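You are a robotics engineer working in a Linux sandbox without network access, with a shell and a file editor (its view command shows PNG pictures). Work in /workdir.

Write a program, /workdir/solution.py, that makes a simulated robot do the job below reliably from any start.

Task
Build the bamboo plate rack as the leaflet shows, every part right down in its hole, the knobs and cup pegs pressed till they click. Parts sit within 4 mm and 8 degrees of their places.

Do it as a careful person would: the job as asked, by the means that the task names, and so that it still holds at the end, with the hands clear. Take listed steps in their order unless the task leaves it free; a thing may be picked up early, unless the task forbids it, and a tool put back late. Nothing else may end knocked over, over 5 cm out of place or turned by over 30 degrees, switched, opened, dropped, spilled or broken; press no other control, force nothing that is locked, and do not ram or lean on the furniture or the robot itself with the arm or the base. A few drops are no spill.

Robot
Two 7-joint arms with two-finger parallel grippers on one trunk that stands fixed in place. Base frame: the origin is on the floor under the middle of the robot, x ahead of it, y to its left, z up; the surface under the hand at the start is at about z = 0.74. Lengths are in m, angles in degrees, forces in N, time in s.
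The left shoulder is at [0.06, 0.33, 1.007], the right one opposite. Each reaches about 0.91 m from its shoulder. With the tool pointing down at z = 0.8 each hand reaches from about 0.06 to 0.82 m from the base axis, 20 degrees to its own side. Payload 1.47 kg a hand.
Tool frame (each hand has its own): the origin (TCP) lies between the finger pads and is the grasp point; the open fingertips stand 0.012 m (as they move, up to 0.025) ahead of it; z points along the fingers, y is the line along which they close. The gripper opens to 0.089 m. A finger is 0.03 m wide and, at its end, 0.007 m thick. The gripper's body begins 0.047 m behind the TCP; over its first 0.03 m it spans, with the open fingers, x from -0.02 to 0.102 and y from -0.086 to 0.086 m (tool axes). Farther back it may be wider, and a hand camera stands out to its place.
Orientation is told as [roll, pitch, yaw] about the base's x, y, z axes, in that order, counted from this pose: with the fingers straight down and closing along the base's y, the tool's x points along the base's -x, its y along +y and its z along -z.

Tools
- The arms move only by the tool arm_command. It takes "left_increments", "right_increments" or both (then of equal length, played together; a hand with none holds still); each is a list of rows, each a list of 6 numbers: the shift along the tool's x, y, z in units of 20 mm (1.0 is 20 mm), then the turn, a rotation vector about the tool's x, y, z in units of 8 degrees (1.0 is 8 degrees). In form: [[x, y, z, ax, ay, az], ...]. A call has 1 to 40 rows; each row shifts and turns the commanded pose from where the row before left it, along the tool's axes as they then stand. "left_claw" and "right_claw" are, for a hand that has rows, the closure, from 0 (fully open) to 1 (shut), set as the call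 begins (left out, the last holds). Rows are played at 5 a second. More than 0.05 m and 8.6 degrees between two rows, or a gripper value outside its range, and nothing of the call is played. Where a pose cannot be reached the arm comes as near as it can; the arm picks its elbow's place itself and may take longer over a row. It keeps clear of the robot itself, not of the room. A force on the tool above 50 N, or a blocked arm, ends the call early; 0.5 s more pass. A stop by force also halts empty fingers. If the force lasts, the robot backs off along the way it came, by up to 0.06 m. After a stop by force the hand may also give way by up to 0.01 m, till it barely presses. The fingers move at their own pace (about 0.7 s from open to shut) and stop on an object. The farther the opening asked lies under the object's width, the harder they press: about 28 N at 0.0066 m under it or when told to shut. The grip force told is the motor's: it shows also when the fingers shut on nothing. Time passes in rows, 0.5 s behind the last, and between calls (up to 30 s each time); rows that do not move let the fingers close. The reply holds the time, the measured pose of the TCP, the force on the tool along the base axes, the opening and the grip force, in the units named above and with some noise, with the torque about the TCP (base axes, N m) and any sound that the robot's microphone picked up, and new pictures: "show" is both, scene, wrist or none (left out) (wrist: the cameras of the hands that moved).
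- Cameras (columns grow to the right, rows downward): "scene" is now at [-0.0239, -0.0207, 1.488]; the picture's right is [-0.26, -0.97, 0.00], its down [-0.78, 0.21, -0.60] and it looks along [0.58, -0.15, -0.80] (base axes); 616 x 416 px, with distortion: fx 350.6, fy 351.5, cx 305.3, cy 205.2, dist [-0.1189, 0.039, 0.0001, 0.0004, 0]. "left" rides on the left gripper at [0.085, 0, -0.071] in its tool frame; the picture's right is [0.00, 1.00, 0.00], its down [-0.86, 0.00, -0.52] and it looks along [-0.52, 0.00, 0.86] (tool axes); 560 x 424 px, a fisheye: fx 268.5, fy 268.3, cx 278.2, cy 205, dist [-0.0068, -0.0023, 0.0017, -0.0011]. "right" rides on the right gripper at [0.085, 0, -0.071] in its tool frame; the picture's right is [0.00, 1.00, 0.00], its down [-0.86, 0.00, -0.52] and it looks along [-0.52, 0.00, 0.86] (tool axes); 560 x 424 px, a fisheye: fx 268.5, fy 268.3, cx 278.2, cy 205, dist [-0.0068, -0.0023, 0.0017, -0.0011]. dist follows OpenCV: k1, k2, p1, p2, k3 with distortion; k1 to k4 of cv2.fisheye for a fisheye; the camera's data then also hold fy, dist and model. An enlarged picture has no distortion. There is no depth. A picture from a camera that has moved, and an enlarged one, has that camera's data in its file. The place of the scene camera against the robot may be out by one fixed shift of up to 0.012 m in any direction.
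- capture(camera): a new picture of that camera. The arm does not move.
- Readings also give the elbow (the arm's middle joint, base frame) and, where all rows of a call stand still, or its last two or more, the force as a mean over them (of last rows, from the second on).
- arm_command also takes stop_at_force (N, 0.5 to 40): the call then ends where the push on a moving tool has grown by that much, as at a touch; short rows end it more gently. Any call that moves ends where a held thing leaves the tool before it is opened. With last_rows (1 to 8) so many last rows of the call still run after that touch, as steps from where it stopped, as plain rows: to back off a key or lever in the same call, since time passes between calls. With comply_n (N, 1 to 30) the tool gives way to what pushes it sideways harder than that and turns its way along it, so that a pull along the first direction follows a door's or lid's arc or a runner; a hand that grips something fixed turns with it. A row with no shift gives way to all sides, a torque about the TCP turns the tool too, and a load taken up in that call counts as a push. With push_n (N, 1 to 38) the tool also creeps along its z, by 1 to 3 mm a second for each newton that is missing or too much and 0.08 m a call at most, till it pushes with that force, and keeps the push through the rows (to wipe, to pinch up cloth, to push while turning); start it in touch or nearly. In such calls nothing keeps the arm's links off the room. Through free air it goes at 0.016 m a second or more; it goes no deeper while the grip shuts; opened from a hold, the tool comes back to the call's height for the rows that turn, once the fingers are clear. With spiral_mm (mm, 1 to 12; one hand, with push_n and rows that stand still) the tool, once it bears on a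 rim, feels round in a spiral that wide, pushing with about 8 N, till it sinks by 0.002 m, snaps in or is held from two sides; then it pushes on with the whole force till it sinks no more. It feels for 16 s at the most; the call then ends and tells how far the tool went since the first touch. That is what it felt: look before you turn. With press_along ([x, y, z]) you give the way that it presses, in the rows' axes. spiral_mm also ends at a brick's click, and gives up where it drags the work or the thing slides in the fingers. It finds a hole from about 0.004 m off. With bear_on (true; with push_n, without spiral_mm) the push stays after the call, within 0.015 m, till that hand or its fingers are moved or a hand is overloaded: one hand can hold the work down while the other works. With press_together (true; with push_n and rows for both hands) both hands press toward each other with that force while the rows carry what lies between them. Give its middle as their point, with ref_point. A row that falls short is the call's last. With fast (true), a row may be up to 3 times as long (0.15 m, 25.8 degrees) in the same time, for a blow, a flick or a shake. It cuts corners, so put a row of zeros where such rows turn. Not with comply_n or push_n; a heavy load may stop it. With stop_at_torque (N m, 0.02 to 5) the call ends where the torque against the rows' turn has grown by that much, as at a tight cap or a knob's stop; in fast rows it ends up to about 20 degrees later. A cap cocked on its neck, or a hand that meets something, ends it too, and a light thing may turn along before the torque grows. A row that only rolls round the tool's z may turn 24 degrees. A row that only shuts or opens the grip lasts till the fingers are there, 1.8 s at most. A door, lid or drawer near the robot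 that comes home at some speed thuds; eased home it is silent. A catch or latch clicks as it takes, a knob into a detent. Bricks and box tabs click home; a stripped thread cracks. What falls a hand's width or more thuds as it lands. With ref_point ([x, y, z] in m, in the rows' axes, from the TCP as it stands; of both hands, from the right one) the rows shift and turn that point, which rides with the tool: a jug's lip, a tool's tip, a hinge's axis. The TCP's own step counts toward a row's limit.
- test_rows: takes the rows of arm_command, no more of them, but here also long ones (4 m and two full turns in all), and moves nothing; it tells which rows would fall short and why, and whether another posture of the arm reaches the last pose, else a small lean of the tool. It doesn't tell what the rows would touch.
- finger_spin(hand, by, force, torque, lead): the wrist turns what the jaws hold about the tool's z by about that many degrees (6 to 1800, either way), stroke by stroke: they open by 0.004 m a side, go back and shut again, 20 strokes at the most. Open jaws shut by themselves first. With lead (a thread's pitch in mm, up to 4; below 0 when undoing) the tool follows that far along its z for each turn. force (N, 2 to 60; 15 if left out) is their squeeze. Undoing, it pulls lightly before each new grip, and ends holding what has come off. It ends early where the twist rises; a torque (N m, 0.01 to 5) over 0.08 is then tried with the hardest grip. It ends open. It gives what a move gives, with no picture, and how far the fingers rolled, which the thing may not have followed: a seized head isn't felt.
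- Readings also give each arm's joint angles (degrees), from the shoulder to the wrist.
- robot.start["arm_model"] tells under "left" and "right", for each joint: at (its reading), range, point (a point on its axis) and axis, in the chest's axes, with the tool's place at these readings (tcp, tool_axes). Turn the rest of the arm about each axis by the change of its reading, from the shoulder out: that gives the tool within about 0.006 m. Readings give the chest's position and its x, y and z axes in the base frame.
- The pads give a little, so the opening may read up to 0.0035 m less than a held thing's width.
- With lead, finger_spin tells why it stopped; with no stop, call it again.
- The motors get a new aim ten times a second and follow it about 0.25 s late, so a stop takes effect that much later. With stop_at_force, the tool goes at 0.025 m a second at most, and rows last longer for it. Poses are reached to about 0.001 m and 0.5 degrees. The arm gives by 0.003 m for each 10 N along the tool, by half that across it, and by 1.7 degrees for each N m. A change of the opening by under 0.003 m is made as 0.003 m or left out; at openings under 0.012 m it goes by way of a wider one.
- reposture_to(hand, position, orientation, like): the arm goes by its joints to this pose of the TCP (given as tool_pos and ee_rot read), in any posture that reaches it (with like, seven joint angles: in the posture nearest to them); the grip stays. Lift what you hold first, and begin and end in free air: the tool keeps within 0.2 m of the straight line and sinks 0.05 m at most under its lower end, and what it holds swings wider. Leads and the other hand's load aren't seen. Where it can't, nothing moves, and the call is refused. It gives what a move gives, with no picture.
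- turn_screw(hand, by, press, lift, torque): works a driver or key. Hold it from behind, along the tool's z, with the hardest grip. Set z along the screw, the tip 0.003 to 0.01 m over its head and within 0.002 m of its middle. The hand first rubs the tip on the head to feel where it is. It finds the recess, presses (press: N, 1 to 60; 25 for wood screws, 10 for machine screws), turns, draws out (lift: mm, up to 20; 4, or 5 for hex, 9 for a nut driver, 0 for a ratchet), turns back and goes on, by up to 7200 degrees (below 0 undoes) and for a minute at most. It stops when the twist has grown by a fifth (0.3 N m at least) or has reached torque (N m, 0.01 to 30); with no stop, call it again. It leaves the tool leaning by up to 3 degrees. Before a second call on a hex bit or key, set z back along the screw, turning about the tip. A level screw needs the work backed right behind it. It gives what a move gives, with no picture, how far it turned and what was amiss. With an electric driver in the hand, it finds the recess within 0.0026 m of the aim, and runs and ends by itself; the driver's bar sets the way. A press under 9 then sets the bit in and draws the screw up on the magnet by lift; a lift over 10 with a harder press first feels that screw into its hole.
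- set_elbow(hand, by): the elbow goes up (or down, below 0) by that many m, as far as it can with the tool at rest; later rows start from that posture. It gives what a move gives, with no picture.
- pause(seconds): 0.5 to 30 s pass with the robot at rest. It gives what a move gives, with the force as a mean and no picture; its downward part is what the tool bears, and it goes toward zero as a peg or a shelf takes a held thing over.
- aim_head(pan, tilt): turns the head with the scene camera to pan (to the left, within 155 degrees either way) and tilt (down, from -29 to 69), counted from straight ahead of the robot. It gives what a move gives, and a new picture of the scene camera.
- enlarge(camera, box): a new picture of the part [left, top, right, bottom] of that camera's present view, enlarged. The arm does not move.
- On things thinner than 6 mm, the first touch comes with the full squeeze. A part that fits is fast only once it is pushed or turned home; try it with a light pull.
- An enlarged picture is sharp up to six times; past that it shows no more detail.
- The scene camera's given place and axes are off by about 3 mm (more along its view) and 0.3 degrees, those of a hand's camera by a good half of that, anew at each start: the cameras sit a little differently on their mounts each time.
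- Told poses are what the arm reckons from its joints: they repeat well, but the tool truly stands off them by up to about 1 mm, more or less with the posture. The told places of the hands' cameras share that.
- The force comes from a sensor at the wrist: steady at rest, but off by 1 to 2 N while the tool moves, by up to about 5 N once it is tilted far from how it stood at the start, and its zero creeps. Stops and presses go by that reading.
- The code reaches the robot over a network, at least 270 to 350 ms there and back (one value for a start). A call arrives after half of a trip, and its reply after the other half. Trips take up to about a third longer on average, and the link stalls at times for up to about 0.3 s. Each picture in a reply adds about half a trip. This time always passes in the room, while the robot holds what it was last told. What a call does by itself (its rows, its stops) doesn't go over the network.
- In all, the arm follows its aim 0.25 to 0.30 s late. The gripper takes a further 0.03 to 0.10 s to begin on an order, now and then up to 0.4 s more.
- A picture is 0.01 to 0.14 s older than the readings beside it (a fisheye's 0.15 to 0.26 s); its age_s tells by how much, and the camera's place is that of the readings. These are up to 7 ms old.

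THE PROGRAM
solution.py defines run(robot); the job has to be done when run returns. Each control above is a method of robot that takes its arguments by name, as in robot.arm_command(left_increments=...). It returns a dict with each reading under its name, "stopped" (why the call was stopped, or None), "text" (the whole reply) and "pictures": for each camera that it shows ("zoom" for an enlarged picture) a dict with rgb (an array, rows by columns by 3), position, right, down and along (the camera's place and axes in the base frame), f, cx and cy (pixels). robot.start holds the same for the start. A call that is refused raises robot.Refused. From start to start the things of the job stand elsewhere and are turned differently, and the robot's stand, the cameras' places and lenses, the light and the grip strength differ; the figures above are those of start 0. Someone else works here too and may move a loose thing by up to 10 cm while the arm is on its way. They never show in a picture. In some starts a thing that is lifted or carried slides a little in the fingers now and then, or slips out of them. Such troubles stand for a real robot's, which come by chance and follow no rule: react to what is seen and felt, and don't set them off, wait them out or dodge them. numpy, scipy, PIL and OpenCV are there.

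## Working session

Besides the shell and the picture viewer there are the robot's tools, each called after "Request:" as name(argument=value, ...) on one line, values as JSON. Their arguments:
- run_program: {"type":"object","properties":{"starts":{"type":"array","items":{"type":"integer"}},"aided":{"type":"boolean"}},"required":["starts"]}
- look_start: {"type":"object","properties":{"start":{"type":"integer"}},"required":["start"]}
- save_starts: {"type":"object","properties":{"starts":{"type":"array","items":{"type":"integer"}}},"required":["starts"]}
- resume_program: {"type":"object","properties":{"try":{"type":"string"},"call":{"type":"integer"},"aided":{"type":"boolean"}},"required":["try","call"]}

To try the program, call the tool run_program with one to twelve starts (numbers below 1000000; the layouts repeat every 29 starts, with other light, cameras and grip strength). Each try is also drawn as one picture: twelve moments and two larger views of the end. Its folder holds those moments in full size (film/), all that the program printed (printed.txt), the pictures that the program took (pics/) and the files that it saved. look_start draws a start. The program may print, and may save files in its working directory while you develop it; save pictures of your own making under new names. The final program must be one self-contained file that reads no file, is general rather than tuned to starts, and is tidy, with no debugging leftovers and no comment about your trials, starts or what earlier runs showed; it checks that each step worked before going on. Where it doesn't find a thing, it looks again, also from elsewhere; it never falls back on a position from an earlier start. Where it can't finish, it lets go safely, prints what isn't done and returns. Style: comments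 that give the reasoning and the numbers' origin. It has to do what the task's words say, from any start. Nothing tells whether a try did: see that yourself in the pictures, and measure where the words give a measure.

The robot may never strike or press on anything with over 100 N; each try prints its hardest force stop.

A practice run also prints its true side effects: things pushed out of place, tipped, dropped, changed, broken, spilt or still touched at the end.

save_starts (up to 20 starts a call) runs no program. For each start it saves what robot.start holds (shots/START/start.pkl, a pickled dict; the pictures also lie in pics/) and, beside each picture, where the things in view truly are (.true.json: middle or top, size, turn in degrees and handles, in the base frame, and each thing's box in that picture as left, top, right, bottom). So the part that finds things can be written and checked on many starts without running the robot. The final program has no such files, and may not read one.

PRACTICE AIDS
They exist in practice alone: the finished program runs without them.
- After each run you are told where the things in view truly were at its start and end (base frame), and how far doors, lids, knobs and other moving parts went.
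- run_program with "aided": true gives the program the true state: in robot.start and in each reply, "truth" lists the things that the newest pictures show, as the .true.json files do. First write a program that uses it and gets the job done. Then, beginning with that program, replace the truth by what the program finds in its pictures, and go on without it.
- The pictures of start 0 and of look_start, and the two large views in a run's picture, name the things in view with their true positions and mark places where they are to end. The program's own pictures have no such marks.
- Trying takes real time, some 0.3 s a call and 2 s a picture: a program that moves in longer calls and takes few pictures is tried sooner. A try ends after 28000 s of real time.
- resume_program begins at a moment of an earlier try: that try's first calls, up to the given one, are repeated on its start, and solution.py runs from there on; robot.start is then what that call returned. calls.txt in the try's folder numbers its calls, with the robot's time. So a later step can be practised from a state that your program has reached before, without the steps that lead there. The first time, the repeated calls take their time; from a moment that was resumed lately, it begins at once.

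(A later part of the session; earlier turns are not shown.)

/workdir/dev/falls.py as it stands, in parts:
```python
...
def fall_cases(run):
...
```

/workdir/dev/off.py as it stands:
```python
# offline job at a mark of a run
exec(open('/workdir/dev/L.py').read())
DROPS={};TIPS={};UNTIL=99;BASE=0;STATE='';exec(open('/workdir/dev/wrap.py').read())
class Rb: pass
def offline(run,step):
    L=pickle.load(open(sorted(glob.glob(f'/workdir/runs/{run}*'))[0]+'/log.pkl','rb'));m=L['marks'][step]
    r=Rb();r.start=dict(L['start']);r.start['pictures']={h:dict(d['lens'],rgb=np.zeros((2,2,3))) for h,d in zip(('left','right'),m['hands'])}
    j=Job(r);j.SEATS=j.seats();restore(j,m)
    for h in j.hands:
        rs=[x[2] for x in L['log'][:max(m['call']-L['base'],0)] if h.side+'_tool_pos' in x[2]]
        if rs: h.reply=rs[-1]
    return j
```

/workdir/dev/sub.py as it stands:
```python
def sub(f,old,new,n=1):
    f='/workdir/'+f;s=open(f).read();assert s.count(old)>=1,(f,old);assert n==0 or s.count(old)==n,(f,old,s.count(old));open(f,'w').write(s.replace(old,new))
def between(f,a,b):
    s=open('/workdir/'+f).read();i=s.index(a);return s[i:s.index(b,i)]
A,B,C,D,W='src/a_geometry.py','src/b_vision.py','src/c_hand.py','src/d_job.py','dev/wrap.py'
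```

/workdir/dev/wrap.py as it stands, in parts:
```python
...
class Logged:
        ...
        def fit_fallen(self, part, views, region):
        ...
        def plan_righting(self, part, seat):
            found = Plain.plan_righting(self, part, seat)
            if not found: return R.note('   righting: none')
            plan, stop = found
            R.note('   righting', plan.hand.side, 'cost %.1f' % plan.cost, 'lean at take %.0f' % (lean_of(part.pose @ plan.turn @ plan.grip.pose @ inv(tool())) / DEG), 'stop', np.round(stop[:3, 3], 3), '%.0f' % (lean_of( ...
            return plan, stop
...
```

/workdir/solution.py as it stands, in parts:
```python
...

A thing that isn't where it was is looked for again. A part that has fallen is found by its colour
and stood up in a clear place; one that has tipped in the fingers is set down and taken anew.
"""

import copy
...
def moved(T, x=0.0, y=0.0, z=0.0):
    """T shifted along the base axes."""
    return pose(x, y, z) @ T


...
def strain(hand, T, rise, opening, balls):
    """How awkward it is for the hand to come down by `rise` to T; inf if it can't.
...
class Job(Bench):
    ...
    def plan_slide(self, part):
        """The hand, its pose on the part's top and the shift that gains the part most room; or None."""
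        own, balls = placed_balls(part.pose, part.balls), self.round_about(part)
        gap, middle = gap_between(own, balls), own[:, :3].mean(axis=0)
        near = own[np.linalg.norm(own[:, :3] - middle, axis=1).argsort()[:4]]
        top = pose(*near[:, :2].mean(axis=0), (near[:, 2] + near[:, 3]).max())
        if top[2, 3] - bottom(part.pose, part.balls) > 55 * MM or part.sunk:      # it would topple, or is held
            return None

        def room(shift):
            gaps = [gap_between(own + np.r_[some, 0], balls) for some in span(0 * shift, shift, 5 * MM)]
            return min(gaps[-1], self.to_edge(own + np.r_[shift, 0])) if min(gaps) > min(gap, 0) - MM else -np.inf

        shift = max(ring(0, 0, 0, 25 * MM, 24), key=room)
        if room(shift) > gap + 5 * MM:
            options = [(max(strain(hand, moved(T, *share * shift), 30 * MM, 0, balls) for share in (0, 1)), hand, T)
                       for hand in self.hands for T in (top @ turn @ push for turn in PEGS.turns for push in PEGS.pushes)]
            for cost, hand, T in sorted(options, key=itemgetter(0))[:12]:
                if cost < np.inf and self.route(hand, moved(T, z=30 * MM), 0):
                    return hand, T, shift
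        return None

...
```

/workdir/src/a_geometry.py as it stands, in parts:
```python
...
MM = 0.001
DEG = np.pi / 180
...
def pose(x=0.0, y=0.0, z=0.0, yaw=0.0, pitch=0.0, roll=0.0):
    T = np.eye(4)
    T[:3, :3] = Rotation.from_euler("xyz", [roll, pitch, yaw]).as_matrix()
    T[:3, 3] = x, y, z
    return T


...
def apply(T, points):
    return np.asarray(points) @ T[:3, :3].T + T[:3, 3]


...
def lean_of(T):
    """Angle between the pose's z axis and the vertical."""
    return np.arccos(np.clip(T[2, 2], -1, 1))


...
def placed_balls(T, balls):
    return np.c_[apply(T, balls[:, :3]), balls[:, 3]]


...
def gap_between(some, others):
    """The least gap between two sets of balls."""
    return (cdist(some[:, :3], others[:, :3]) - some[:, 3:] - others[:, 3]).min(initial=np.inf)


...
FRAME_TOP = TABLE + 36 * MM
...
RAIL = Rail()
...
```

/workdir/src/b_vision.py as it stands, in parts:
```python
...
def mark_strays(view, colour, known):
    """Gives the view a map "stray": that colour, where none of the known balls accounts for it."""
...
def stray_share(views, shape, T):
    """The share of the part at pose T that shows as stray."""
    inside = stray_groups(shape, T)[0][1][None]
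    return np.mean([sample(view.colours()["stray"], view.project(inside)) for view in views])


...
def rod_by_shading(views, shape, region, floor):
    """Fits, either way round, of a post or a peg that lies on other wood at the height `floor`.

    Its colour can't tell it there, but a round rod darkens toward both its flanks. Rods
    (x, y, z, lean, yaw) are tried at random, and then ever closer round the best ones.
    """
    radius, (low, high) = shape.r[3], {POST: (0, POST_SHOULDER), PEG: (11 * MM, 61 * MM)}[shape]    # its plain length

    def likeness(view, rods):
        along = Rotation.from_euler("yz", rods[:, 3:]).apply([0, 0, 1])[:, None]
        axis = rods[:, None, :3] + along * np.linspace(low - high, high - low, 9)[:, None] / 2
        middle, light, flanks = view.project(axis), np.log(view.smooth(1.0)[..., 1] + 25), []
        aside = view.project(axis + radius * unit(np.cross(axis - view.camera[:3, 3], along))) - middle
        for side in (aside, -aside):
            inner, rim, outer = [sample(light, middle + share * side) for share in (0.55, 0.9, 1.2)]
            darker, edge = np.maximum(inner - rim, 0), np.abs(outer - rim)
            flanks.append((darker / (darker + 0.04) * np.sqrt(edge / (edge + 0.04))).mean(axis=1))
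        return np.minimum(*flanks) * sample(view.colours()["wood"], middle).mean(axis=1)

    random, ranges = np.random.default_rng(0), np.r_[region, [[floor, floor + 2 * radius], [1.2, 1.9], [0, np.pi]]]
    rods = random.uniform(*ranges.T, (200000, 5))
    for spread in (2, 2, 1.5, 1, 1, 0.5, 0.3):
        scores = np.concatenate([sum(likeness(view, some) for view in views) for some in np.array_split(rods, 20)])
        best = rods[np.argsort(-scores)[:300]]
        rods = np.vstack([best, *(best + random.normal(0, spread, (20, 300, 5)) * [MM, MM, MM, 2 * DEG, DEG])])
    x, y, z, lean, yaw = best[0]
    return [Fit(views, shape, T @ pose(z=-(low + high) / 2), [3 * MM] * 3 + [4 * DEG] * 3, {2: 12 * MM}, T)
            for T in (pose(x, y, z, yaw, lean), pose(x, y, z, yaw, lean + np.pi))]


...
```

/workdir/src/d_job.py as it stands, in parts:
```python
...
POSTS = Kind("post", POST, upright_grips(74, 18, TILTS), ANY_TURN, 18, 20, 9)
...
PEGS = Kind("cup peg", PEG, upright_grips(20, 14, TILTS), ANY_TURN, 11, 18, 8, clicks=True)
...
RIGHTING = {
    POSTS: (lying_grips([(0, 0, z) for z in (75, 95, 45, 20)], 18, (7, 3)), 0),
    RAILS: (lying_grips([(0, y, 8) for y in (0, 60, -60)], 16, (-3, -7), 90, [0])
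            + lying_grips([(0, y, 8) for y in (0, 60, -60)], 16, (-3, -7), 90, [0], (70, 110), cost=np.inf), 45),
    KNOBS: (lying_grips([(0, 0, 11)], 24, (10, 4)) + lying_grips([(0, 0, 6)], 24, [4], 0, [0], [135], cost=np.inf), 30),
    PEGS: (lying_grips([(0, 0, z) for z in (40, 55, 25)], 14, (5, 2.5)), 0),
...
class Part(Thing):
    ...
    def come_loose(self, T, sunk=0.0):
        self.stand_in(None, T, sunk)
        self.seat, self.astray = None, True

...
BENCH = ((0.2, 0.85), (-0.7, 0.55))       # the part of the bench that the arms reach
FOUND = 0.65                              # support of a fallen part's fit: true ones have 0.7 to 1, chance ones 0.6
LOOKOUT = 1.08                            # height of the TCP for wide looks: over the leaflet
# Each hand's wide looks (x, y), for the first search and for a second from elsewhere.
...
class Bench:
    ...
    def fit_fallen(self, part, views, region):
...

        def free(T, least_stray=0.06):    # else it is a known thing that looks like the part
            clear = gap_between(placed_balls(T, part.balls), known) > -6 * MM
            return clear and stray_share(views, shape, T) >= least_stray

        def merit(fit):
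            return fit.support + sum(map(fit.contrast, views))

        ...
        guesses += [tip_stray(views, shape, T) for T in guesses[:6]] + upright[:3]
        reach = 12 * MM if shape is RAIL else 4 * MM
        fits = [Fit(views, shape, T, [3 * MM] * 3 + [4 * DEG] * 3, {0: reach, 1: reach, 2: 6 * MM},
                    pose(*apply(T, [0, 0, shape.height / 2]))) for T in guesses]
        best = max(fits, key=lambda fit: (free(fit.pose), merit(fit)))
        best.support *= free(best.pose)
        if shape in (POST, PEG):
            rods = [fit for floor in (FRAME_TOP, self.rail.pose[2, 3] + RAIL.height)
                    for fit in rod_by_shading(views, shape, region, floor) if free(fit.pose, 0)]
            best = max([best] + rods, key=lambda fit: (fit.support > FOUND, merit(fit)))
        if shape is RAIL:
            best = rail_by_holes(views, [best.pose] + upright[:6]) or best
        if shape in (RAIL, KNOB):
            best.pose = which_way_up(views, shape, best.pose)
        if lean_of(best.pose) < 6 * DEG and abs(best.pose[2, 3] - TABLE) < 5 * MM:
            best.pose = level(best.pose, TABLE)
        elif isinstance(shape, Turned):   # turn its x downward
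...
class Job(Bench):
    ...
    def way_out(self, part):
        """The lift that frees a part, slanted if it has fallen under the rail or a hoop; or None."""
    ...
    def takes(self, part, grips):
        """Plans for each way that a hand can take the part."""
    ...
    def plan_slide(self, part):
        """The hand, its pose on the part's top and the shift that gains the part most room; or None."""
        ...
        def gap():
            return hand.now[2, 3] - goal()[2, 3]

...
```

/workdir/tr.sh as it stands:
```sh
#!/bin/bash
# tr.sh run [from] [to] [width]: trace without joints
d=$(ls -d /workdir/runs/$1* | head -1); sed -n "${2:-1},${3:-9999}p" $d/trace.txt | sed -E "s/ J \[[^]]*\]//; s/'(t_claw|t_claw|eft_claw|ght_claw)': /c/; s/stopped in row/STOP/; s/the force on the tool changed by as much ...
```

```bash
cd /workdir && python3 - <<'E'
exec(open('/workdir/dev/sub.py').read())
sub(B,'''    random, ranges = np.random.default_rng(0), np.r_[region, [[floor, floor + 2 * radius], [1.2, 1.9], [0, np.pi]]]
    rods = random.uniform(*ranges.T, (200000, 5))
''','''    limits = np.r_[region, [[floor - radius, floor + 2 * radius], [65 * DEG, 115 * DEG], [-0.1, np.pi]]].T
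    random = np.random.default_rng(0)
    rods = random.uniform(*limits, (300000, 5))
''')
sub(B,'''        rods = np.vstack([best, *(best + random.normal(0, spread, (20, 300, 5)) * [MM, MM, MM, 2 * DEG, DEG])])
''','''        near = best + random.normal(0, spread, (20, 300, 5)) * [MM, MM, MM, 2 * DEG, DEG]
        rods = np.vstack([best, *np.clip(near, *limits)])
''')
E
cat > dev/t3.py <<'E'
__name__='x';exec(open('/workdir/dev/falls.py').read())
for run in sys.argv[1:]:
    for i,(L,f,j,part,views,truth) in enumerate(fall_cases(run)):
      if part.kind not in (POSTS,PEGS): continue
      known=j.mark_strays(part,views);out=[]
      for floor in (FRAME_TOP, j.rail.pose[2, 3] + RAIL.height):
        for x in rod_by_shading(views,part.kind.shape,f['region'],floor):
          if x.support>0.55: out.append('%s l%.0f s%.2f c%.2f g%.1f'%(np.round(apply(x.pose,[0,0,part.kind.shape.height/2]),3),lean_of(x.pose)/DEG,x.support,sum(map(x.contrast,views)),gap_between(placed_balls(x.pose,part.balls),known)/MM))
      if out: print(run,i,part.name,'was',np.round(apply(f['pose'],[0,0,part.kind.shape.height/2]),3),'%.0f'%(lean_of(f['pose'])/DEG),'|',' ; '.join(out),flush=True)
E
(OMP_NUM_THREADS=1 python3 dev/t3.py 055_start17 055_start18 055_start13 055_start19 055_start4 044_start66 043_start43 > v/r1.txt 2>&1 & OMP_NUM_THREADS=1 python3 dev/t3.py 034_start15 038_start37 039_start37 033_start1 055_start14 > v/r2.txt 2>&1; wait); cat v/r1.txt v/r2.txt | cut -c1-230
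```

```text
055_start17 7 cup peg was [0.716 0.087 0.768] 97 | [0.596 0.008 0.892] l88 s0.65 c1.60 g-1.3
055_start17 11 cup peg was [ 0.562 -0.037  0.75 ] 92 | [0.596 0.008 0.891] l88 s0.71 c1.63 g-1.5
055_start18 4 cup peg was [ 0.548 -0.132  0.748] 89 | [ 0.486 -0.157  0.776] l74 s0.86 c1.91 g-5.1 ; [ 0.486 -0.158  0.776] l107 s0.83 c1.73 g-6.9
055_start18 5 cup peg was [ 0.547 -0.126  0.752] 91 | [ 0.486 -0.157  0.776] l72 s0.89 c1.96 g-4.8 ; [ 0.479 -0.167  0.771] l116 s0.56 c1.56 g-9.8
055_start18 8 cup peg was [ 0.548 -0.137  0.75 ] 89 | [ 0.484 -0.159  0.776] l76 s0.79 c1.97 g-7.5 ; [ 0.485 -0.158  0.776] l108 s0.78 c1.80 g-7.4
055_start18 12 cup peg was [ 0.381 -0.194  0.749] 89 | [ 0.491 -0.152  0.778] l76 s0.69 c1.63 g-2.8 ; [ 0.49  -0.153  0.778] l103 s0.71 c1.63 g-2.8
055_start18 13 cup peg was [ 0.373 -0.191  0.748] 88 | [ 0.486 -0.157  0.776] l75 s0.88 c1.82 g-5.8 ; [ 0.487 -0.156  0.776] l105 s0.73 c1.64 g-5.5
055_start13 0 post was [ 0.649 -0.326  0.77 ] 90 | [ 0.652 -0.302  0.77 ] l90 s0.79 c1.99 g30.5 ; [ 0.649 -0.326  0.77 ] l90 s0.96 c2.37 g39.5 ; [ 0.652 -0.303  0.77 ] l90 s0.78 c1.99 g30.6 ; [ 0.649 -0.326  0.77 ] l90 s0.95 c2.37
055_start13 4 cup peg was [ 0.653 -0.048  0.784] 91 | [ 0.652 -0.047  0.783] l94 s0.65 c1.87 g-2.3 ; [ 0.653 -0.048  0.783] l91 s0.94 c2.04 g-1.2
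055_start19 5 cup peg was [ 0.485 -0.167  0.749] 89 | [ 0.487 -0.056  0.773] l101 s0.57 c1.55 g-8.4
055_start4 0 post was [ 0.65  -0.266  0.749] 90 | [ 0.65  -0.266  0.75 ] l90 s0.93 c2.34 g2.6 ; [ 0.65  -0.266  0.749] l90 s0.92 c2.35 g2.6 ; [ 0.642 -0.289  0.749] l90 s0.79 c1.97 g2.5
055_start4 1 post was [ 0.416 -0.195  0.748] 90 | [ 0.416 -0.194  0.749] l90 s0.66 c2.04 g19.9 ; [ 0.416 -0.195  0.749] l90 s0.97 c2.37 g22.0
055_start4 4 cup peg was [ 0.49  -0.356  0.798] 0 | [ 0.515 -0.208  0.774] l107 s0.55 c1.50 g-9.5
044_start66 0 cup peg was [ 0.488 -0.291  0.767] 90 | [ 0.487 -0.291  0.768] l90 s0.95 c2.34 g10.6 ; [ 0.487 -0.292  0.768] l90 s0.74 c2.18 g10.6
034_start15 3 cup peg was [ 0.535 -0.159  0.748] 88 | [ 0.532 -0.159  0.762] l118 s0.57 c1.97 g-1.7
034_start15 6 cup peg was [ 0.535 -0.159  0.749] 89 | [ 0.532 -0.159  0.764] l119 s0.59 c1.95 g-1.3
034_start15 7 cup peg was [ 0.536 -0.159  0.749] 90 | [ 0.532 -0.158  0.759] l83 s0.55 c2.08 g-1.1
034_start15 8 cup peg was [ 0.536 -0.159  0.748] 89 | [ 0.532 -0.159  0.76 ] l118 s0.55 c1.96 g-1.2
034_start15 9 cup peg was [ 0.535 -0.159  0.748] 89 | [ 0.532 -0.159  0.762] l117 s0.56 c1.97 g-1.3
039_start37 0 cup peg was [ 0.357 -0.208  0.748] 89 | [ 0.355 -0.207  0.758] l111 s0.71 c2.18 g42.0
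039_start37 3 cup peg was [ 0.401 -0.645  0.743] 89 | [ 0.397 -0.69   0.765] l85 s0.57 c1.57 g331.1 ; [ 0.405 -0.691  0.764] l92 s0.62 c1.59 g321.6
033_start1 0 post was [ 0.59  -0.088  0.749] 90 | [ 0.589 -0.088  0.75 ] l90 s0.85 c2.37 g13.3 ; [ 0.59  -0.094  0.75 ] l91 s0.59 c2.06 g13.6
033_start1 1 post was [ 0.589 -0.088  0.75 ] 90 | [ 0.589 -0.088  0.751] l89 s0.88 c2.37 g12.9 ; [ 0.589 -0.089  0.751] l90 s0.64 c2.14 g13.3
033_start1 2 post was [ 0.59  -0.088  0.749] 90 | [ 0.589 -0.087  0.756] l97 s0.61 c2.31 g12.9 ; [ 0.589 -0.081  0.749] l90 s0.73 c2.14 g13.7 ; [ 0.59  -0.089  0.749] l91 s0.60 c2.12 g13.5
033_start1 3 post was [ 0.59  -0.088  0.749] 90 | [ 0.59  -0.088  0.75 ] l89 s0.85 c2.38 g13.0 ; [ 0.59  -0.089  0.751] l90 s0.63 c2.12 g13.3
033_start1 4 post was [ 0.589 -0.088  0.75 ] 90 | [ 0.589 -0.087  0.758] l97 s0.58 c2.27 g12.7 ; [ 0.589 -0.088  0.751] l90 s0.93 c2.38 g12.8 ; [ 0.59  -0.096  0.751] l90 s0.66 c2.03 g12.9
033_start1 5 post was [ 0.589 -0.088  0.749] 90 | [ 0.589 -0.079  0.75 ] l90 s0.75 c2.10 g13.3 ; [ 0.589 -0.089  0.75 ] l90 s0.63 c2.14 g13.2
033_start1 6 post was [ 0.589 -0.088  0.749] 90 | [ 0.589 -0.084  0.75 ] l90 s0.77 c2.24 g13.5 ; [ 0.59  -0.089  0.75 ] l91 s0.64 c2.13 g13.3
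033_start1 7 post was [ 0.589 -0.088  0.75 ] 90 | [ 0.589 -0.088  0.75 ] l90 s0.87 c2.38 g12.8 ; [ 0.589 -0.089  0.75 ] l90 s0.62 c2.12 g13.1
055_start14 12 cup peg was [ 0.627 -0.104  0.754] 90 | [ 0.492 -0.065  0.773] l88 s0.58 c1.66 g-9.3 ; [ 0.489 -0.081  0.772] l93 s0.70 c1.84 g-8.9
055_start14 13 cup peg was [ 0.466 -0.788  0.769] 92 | [ 0.467 -0.788  0.77 ] l89 s0.68 c1.68 g309.9 ; [ 0.471 -0.788  0.77 ] l91 s0.66 c1.61 g306.9
055_start14 14 cup peg was [ 0.466 -0.788  0.769] 91 | [ 0.467 -0.788  0.769] l91 s0.65 c1.59 g309.8 ; [ 0.471 -0.789  0.769] l91 s0.68 c1.59 g306.4
055_start14 19 cup peg was [ 0.472 -0.788  0.769] 89 | [ 0.467 -0.788  0.769] l85 s0.60 c1.63 g309.6
```

```bash
cd /workdir && python3 - <<'E'
exec(open('/workdir/dev/sub.py').read())
sub(D,between(D,'        def free(T, least','        def merit'),'''        def gap(T):
            return gap_between(placed_balls(T, part.balls), known)

        def free(T):                      # else it is a known thing that looks like the part
            return gap(T) > -6 * MM and stray_share(views, shape, T) > 0.06

''')
sub(D,"region, floor) if free(fit.pose, 0)]","region, floor) if -6 * MM < gap(fit.pose) < 2 * MM]")
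E
./tr.sh 055_start18 319 327 150; ./tr.sh 055_start17 388 396 150
cat > dev/t4.py <<'E'
__name__='x';exec(open('/workdir/dev/falls.py').read())
for run,idx in (('055_start17',(7,)),('055_start18',(4,))):
  for i,(L,f,j,part,views,truth) in enumerate(fall_cases(run)):
    if i not in idx: continue
    best=j.fit_fallen(part,views,f['region']);part.come_loose(best.pose)
    t0=time.time();r=j.plan_righting(part,j.SEATS[5]);print(run,best.support,j.way_out(part),r and (r[0].cost,r[0].hand.side,r[0].opening,np.round(r[1][:3,3],3)),len(list(j.takes(part,RIGHTING[PEGS][0]))),j.plan_slide(part) is not None,time.time()-t0)
E
python3 dev/t4.py
```

```text
254 t=598.8 r n=0 [0.4576,-0.1917,0.8725] [-6.7,-3.4,121.9] F [-0.5,-0.5,-0.1] w 0.0141 28.0  
255 t=600.4 r n=3 [0.4635,-0.1775,0.8802] [-6.3,-3.6,121.7] F [-0.4,-0.6,0.2] w 0.0255 0.0 c0.71 
256 t=602.1 r n=3 [0.4634,-0.1775,0.8803] [-6.3,-3.6,121.7] F [-0.2,-0.5,0.1] w 0.0 22.8 c1.0 
257 t=603.7 r n=3 [0.4634,-0.1775,0.8803] [-6.3,-3.6,121.7] F [-0.3,-0.4,0.0] w 0.0 22.0 c1.0 
258 t=605.5 r n=3 [0.4634,-0.1775,0.8803] [-6.3,-3.6,121.7] F [-0.4,-0.8,0.0] w 0.0141 0.1 c0.84 
!!!! TROUBLE the cup peg has slipped out of the fingers
259 t=607.1 r n=3 [0.4632,-0.1775,0.9597] [-6.3,-3.6,121.7] F [-0.4,-0.3,0.0] w 0.0141 0.1 c0.84 
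260 t=612.7 r n=0 [0.4278,-0.1923,1.0202] [0.3,-0.1,-9.5] F [0.4,-0.3,0.0] w 0.0141 0.1  
261 t=615.0 r n=3 [0.4278,-0.1923,1.0201] [0.2,-0.1,-9.5] F [0.4,-0.2,-0.2] w 0.0888 0.1 c0.0 
308 t=792.8 r n=0 [0.5903,-0.0332,0.967] [-5.3,-3.3,106.9] F [0.3,0.6,0.1] w 0.014 25.8  
309 t=794.5 r n=4 [0.5962,-0.0086,0.9713] [-5.4,-3.3,106.5] F [0.4,0.5,0.1] w 0.0256 0.0 c0.71 
310 t=796.4 r n=3 [0.5962,-0.0087,0.9713] [-5.4,-3.3,106.5] F [0.5,0.5,0.1] w 0.0 20.6 c1.0 
311 t=797.8 r n=3 [0.5962,-0.0087,0.9713] [-5.4,-3.3,106.5] F [0.3,0.5,0.1] w 0.0 21.6 c1.0 
312 t=799.5 r n=3 [0.5961,-0.0087,0.9713] [-5.4,-3.3,106.5] F [0.4,0.5,-0.1] w 0.014 0.2 c0.84 
!!!! TROUBLE the cup peg has slipped out of the fingers
313 t=801.1 r n=3 [0.5961,-0.0088,1.0454] [-5.3,-3.3,106.5] F [0.2,0.4,-0.3] w 0.014 0.0 c0.84 
      miss [0.15 0.25 1.36 | -0.10 0.00 0.00]
314 t=807.2 r n=0 [0.506,-0.0636,1.0464] [0.2,-0.2,0.8] F [0.1,0.7,0.1] w 0.014 0.0  
055_start17 0.6511627906976745 [0.    0.    0.015] (np.float64(1.0534436530455498), 'left', 0.032, array([ 0.407, -0.257,  0.74 ])) 370 False 11.352546215057373
055_start18 0.8648648648648649 [0.    0.    0.015] (np.float64(3.1052333269383325), 'right', 0.032, array([0.35 , 0.014, 0.74 ])) 76 False 5.842545747756958
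```

```bash
cd /workdir && SLIP=258 python3 build.py 6 055_start18 5 && python3 -m py_compile solution.py
```

```text
resume 055_start18 call 258
```

Request:
resume_program(try="055_start18", call=258)

```text
start 18: the program ran to its end; ended at 827 s after 88 calls; force stops 0; side effects: none; picture: runs/056_start18/film.png
truly, at the start (base frame, m): plate rack frame middle [0.512, -0.033, 0.758], turned -89.0 degrees; plate hoop middle [0.296, 0.294, 0.791], turned -1.0 degrees; plate hoop middle [0.336, 0.293, 0.791], turned -1.0 degrees; plate hoop middle [0.376, 0.293, 0.791], turned -1.0 degrees; plate hoop middle [0.416, 0.292, 0.791], turned -1.0 degrees; plate hoop middle [0.456, 0.291, 0.791], turned -1.0 degrees; plate hoop middle [0.496, 0.29, 0.791], turned -1.0 degrees; plate hoop middle [0.536, 0.289, 0.791], turned -1.0 degrees; cup rail middle [0.325, -0.038, 0.748], turned -89.0 degrees; rack post middle [0.544, -0.253, 0.813], turned -91.0 degrees; rack post middle [0.543, -0.313, 0.813], turned -91.0 degrees; spoon pot middle [0.595, -0.409, 0.782], turned 95.0 degrees; post knob middle [0.373, -0.078, 0.751], turned -107.0 degrees; post knob middle [0.34, -0.33, 0.751], turned 11.0 degrees; cup peg middle [0.484, -0.252, 0.787], turned -91.0 degrees; cup peg middle [0.483, -0.312, 0.787], turned -91.0 degrees
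truly, at the end (base frame, m): plate rack frame middle [0.512, -0.033, 0.758], turned -89.0 degrees; plate hoop middle [0.296, 0.294, 0.791], turned -1.0 degrees; plate hoop middle [0.336, 0.293, 0.791], turned -1.0 degrees; plate hoop middle [0.376, 0.293, 0.791], turned -1.0 degrees; plate hoop middle [0.416, 0.292, 0.791], turned -1.0 degrees; plate hoop middle [0.456, 0.291, 0.791], turned -1.0 degrees; plate hoop middle [0.496, 0.29, 0.791], turned -1.0 degrees; plate hoop middle [0.536, 0.289, 0.791], turned -1.0 degrees; cup rail middle [0.584, -0.032, 0.876], turned -89.0 degrees; rack post middle [0.586, -0.181, 0.825], turned -88.0 degrees; rack post middle [0.581, 0.118, 0.825], turned -57.0 degrees; spoon pot middle [0.595, -0.409, 0.782], turned 95.0 degrees; post knob middle [0.581, 0.118, 0.895], turned -65.0 degrees; post knob middle [0.586, -0.181, 0.895], turned -64.0 degrees; cup peg middle [0.484, -0.252, 0.787], turned -91.0 degrees; cup peg middle [0.483, -0.312, 0.787], turned -91.0 degrees
The rack is built.
f peg74 f peg89 f peg0 t=827
```

```bash
cd /workdir && ./tr.sh 056_start18 1 200 140 | grep -E "fallen|righting|TROUB|heard|fit_" ; SLIP=312 python3 build.py 6 055_start17 5 && python3 -m py_compile solution.py
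```

```text
   fallen 23 [0.4865,-0.1566,0.7755] lean 74 c[63,65,66] s0.93
   righting right cost 3.0 lean at take 15 stop [0.349 0.089 0.74 ] 0
   fallen 16 [0.3595,0.0564,0.7473] lean 89 c[81,82,81] s0.99
   righting left cost 0.1 lean at take 19 stop [ 0.352 -0.061  0.74 ] 0
   fallen 16 [0.3517,-0.0622,0.778] lean 0 c[77,78,77] s1.00
    fit_319_1_sight wood [-0.28 1.23 0.01 | -0.04 0.01 0.00] sup 0.99 sw -0.00 n=274
    fit_328_2_hand0 wood [-0.22 0.36 -0.37 | 0.04 0.09 0.00] sup 0.83 sw -0.03 n=191
    fit_328_3_aim_at_seat hole [0.32 -0.82 0.82 | -0.05 0.00 0.23] sup 1.00 sw -0.23 n=136
336 t=812.8 r n=3 [0.5816,0.0608,0.9172] [-0.1,-0.2,1.0] F [0.6,0.6,11.3] w 0.0141 27.6 c1.0 heard: snap
    fit_340_4_stands wood [-0.04 -0.52 -0.22 | 0.02 0.06 0.00] sup 0.94 sw -0.01 n=249
resume 055_start17 call 312
```

Request:
resume_program(try="055_start17", call=312)

```text
start 17: the program ran to its end; ended at 973 s after 64 calls; force stops 0; side effects: none; picture: runs/057_start17/film.png
truly, at the start (base frame, m): plate rack frame middle [0.533, -0.056, 0.758], turned -80.0 degrees; plate hoop middle [0.426, 0.205, 0.791], turned 4.0 degrees; plate hoop middle [0.466, 0.208, 0.791], turned 4.0 degrees; plate hoop middle [0.506, 0.211, 0.791], turned 4.0 degrees; plate hoop middle [0.546, 0.214, 0.791], turned 4.0 degrees; plate hoop middle [0.585, 0.217, 0.791], turned 4.0 degrees; plate hoop middle [0.625, 0.22, 0.791], turned 4.0 degrees; plate hoop middle [0.665, 0.223, 0.791], turned 4.0 degrees; cup rail middle [0.366, -0.045, 0.748], turned -94.0 degrees; rack post middle [0.598, -0.315, 0.813], turned -90.0 degrees; rack post middle [0.599, -0.375, 0.813], turned -90.0 degrees; spoon pot middle [0.353, -0.456, 0.782], turned -93.0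 degrees; post knob middle [0.347, -0.32, 0.751], turned 127.0 degrees; post knob middle [0.394, -0.326, 0.751], turned -102.0 degrees; cup peg middle [0.538, -0.316, 0.787], turned -90.0 degrees; cup peg middle [0.539, -0.376, 0.787], turned -90.0 degrees
truly, at the end (base frame, m): plate rack frame middle [0.533, -0.056, 0.758], turned -80.0 degrees; plate hoop middle [0.426, 0.205, 0.791], turned 4.0 degrees; plate hoop middle [0.466, 0.208, 0.791], turned 4.0 degrees; plate hoop middle [0.506, 0.211, 0.791], turned 4.0 degrees; plate hoop middle [0.546, 0.214, 0.791], turned 4.0 degrees; plate hoop middle [0.585, 0.217, 0.791], turned 4.0 degrees; plate hoop middle [0.625, 0.22, 0.791], turned 4.0 degrees; plate hoop middle [0.665, 0.223, 0.791], turned 4.0 degrees; cup rail middle [0.605, -0.043, 0.876], turned 101.0 degrees; rack post middle [0.577, 0.105, 0.825], turned -34.0 degrees; rack post middle [0.631, -0.191, 0.825], turned -140.0 degrees; spoon pot middle [0.353, -0.456, 0.782], turned -93.0 degrees; post knob middle [0.577, 0.105, 0.895], turned -11.0 degrees; post knob middle [0.631, -0.191, 0.895], turned 133.0 degrees; cup peg middle [0.538, -0.316, 0.787], turned -90.0 degrees; cup peg middle [0.539, -0.376, 0.787], turned -90.0 degrees
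The rack is built.
f peg89 f peg0 t=973
```

```bash
cd /workdir && ./tr.sh 057_start17 1 200 140 | grep -E "fallen|righting|TROUB|heard|stands"; python3 - <<'E'
exec(open('/workdir/dev/sub.py').read())
sub(A,between(A,"A thing that isn't where","\"\"\"\n\nimport"),'''A thing that isn't where it was is looked for again. A part that has fallen is found by its colour
or its shading, slid clear if it lies too close to something, and stood up in a clear place; one
that has tipped in the fingers is set down and taken anew.
''')
sub(D,'''            options = [(max(strain(hand, moved(T, *share * shift), 30 * MM, 0, balls) for share in (0, 1)), hand, T)
                       for hand in self.hands for T in (top @ turn @ push for turn in PEGS.turns for push in PEGS.pushes)]
''','''            touches = [top @ turn @ push for turn in PEGS.turns for push in PEGS.pushes]     # shut, as on a peg
            options = [(max(strain(hand, moved(T, *share * shift), 30 * MM, 0, balls) for share in (0, 1)), hand, T)
                       for hand, T in product(self.hands, touches)]
''')
sub(D,'''FOUND = 0.65                              # support of a fallen part's fit: true ones have 0.7 to 1, chance ones 0.6
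''','''FOUND = 0.65                              # a fallen part's fit has a support of 0.7 to 1, a chance likeness 0.6
''')
E
python3 build.py final && python3 -m py_compile solution.py && awk 'length>120{print FILENAME": "FNR}' solution.py; python3 -m pyflakes solution.py 2>&1 | head; wc -l solution.py; sed -n '/^def rod_by_shading/,/^def which_way_up/p; /def fit_fallen/,/def lookout/p' solution.py; python3 dev/t4.py
```

```text
   fallen 25 [0.596,0.0079,0.8914] lean 89 c[56,57,53] s0.72
   righting left cost 1.2 lean at take 19 stop [ 0.407 -0.257  0.74 ] 0
   fallen 16 [0.4069,-0.2575,0.778] lean 0 c[77,77,74] s1.00
368 t=955.7 r n=3 [0.586,0.0476,0.9172] [0.1,-0.4,70.4] F [1.0,1.0,9.0] w 0.014 25.7 c1.0 heard: snap
    fit_372_4_stands wood [-0.01 0.28 0.00 | 0.55 0.17 -0.00] sup 0.66 sw -0.00 n=172
python3.13: No module named pyflakes
2064 solution.py
def rod_by_shading(views, shape, region, floor):
    """Fits, either way round, of a post or a peg that lies on other wood at the height `floor`.

    Its colour can't tell it there, but a round rod darkens toward both its flanks. Rods
    (x, y, z, lean, yaw) are tried at random, and then ever closer round the best ones.
    """
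    radius, (low, high) = shape.r[3], {POST: (0, POST_SHOULDER), PEG: (11 * MM, 61 * MM)}[shape]    # its plain length

    def likeness(view, rods):
        along = Rotation.from_euler("yz", rods[:, 3:]).apply([0, 0, 1])[:, None]
        axis = rods[:, None, :3] + along * np.linspace(low - high, high - low, 9)[:, None] / 2
        middle, light, flanks = view.project(axis), np.log(view.smooth(1.0)[..., 1] + 25), []
        aside = view.project(axis + radius * unit(np.cross(axis - view.camera[:3, 3], along))) - middle
        for side in (aside, -aside):
            inner, rim, outer = [sample(light, middle + share * side) for share in (0.55, 0.9, 1.2)]
            darker, edge = np.maximum(inner - rim, 0), np.abs(outer - rim)
            flanks.append((darker / (darker + 0.04) * np.sqrt(edge / (edge + 0.04))).mean(axis=1))
        return np.minimum(*flanks) * sample(view.colours()["wood"], middle).mean(axis=1)

    limits = np.r_[region, [[floor - radius, floor + 2 * radius], [65 * DEG, 115 * DEG], [-0.1, np.pi]]].T
    random = np.random.default_rng(0)
    rods = random.uniform(*limits, (300000, 5))
    for spread in (2, 2, 1.5, 1, 1, 0.5, 0.3):
        scores = np.concatenate([sum(likeness(view, some) for view in views) for some in np.array_split(rods, 20)])
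        best = rods[np.argsort(-scores)[:300]]
        near = best + random.normal(0, spread, (20, 300, 5)) * [MM, MM, MM, 2 * DEG, DEG]
        rods = np.vstack([best, *np.clip(near, *limits)])
    x, y, z, lean, yaw = best[0]
    return [Fit(views, shape, T @ pose(z=-(low + high) / 2), [3 * MM] * 3 + [4 * DEG] * 3, {2: 12 * MM}, T)
            for T in (pose(x, y, z, yaw, lean), pose(x, y, z, yaw, lean + np.pi))]


def which_way_up(views, shape, T):
    def fit_fallen(self, part, views, region):
        shape, known = part.kind.shape, self.mark_strays(part, views)

        def gap(T):
            return gap_between(placed_balls(T, part.balls), known)

        def free(T):                      # else it is a known thing that looks like the part
            return gap(T) > -6 * MM and stray_share(views, shape, T) > 0.06

        def merit(fit):
            return fit.support + sum(map(fit.contrast, views))

        found = [T for _, T in find_stray(views, shape, region, 12)]
        guesses, upright = sorted(found[:30], key=lambda T: not free(T))[:14], [T for T in found if T[2, 2] > 0.9]
        guesses += [tip_stray(views, shape, T) for T in guesses[:6]] + upright[:3]
        reach = 12 * MM if shape is RAIL else 4 * MM
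        fits = [Fit(views, shape, T, [3 * MM] * 3 + [4 * DEG] * 3, {0: reach, 1: reach, 2: 6 * MM},
                    pose(*apply(T, [0, 0, shape.height / 2]))) for T in guesses]
        best = max(fits, key=lambda fit: (free(fit.pose), merit(fit)))
        best.support *= free(best.pose)
        if shape in (POST, PEG):
            rods = [fit for floor in (FRAME_TOP, self.rail.pose[2, 3] + RAIL.height)
                    for fit in rod_by_shading(views, shape, region, floor) if -6 * MM < gap(fit.pose) < 2 * MM]
            best = max([best] + rods, key=lambda fit: (fit.support > FOUND, merit(fit)))
        if shape is RAIL:
            best = rail_by_holes(views, [best.pose] + upright[:6]) or best
        if shape in (RAIL, KNOB):
            best.pose = which_way_up(views, shape, best.pose)
        if lean_of(best.pose) < 6 * DEG and abs(best.pose[2, 3] - TABLE) < 5 * MM:
            best.pose = level(best.pose, TABLE)
        elif isinstance(shape, Turned):   # turn its x downward
            best.pose = best.pose @ pose(yaw=np.arctan2(-best.pose[2, 1], -best.pose[2, 0]))
        return best

    def lookout(self, spot):
055_start17 0.6511627906976745 [0.    0.    0.015] (np.float64(1.0534436530455498), 'left', 0.032, array([ 0.407, -0.257,  0.74 ])) 370 False 9.419038534164429
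055_start18 0.8648648648648649 [0.    0.    0.015] (np.float64(3.1052333269383325), 'right', 0.032, array([0.35 , 0.014, 0.74 ])) 76 False 3.8523643016815186
```

```bash
cd /workdir && python3 - <<'E'
exec(open('/workdir/dev/sub.py').read())
sub(B,'''        for side in (aside, -aside):
''','''        for side in (aside, -aside):      # a step in the light of 4 %, as from wood to wood, counts half
''')
sub(B,'''    limits = np.r_[region,''','''    # With one end sunk in the pot's seat a peg tips by about 16 degrees.
    limits = np.r_[region,''')
E
python3 build.py final && python3 -m py_compile solution.py && awk 'length>120{print FILENAME": "FNR}' solution.py; cp solution.py final_candidate3.py; cp -r src src_old12; md5sum solution.py
```

```text
11d76236e1b0a3eb9eef9e5feb67ca4f  solution.py
```

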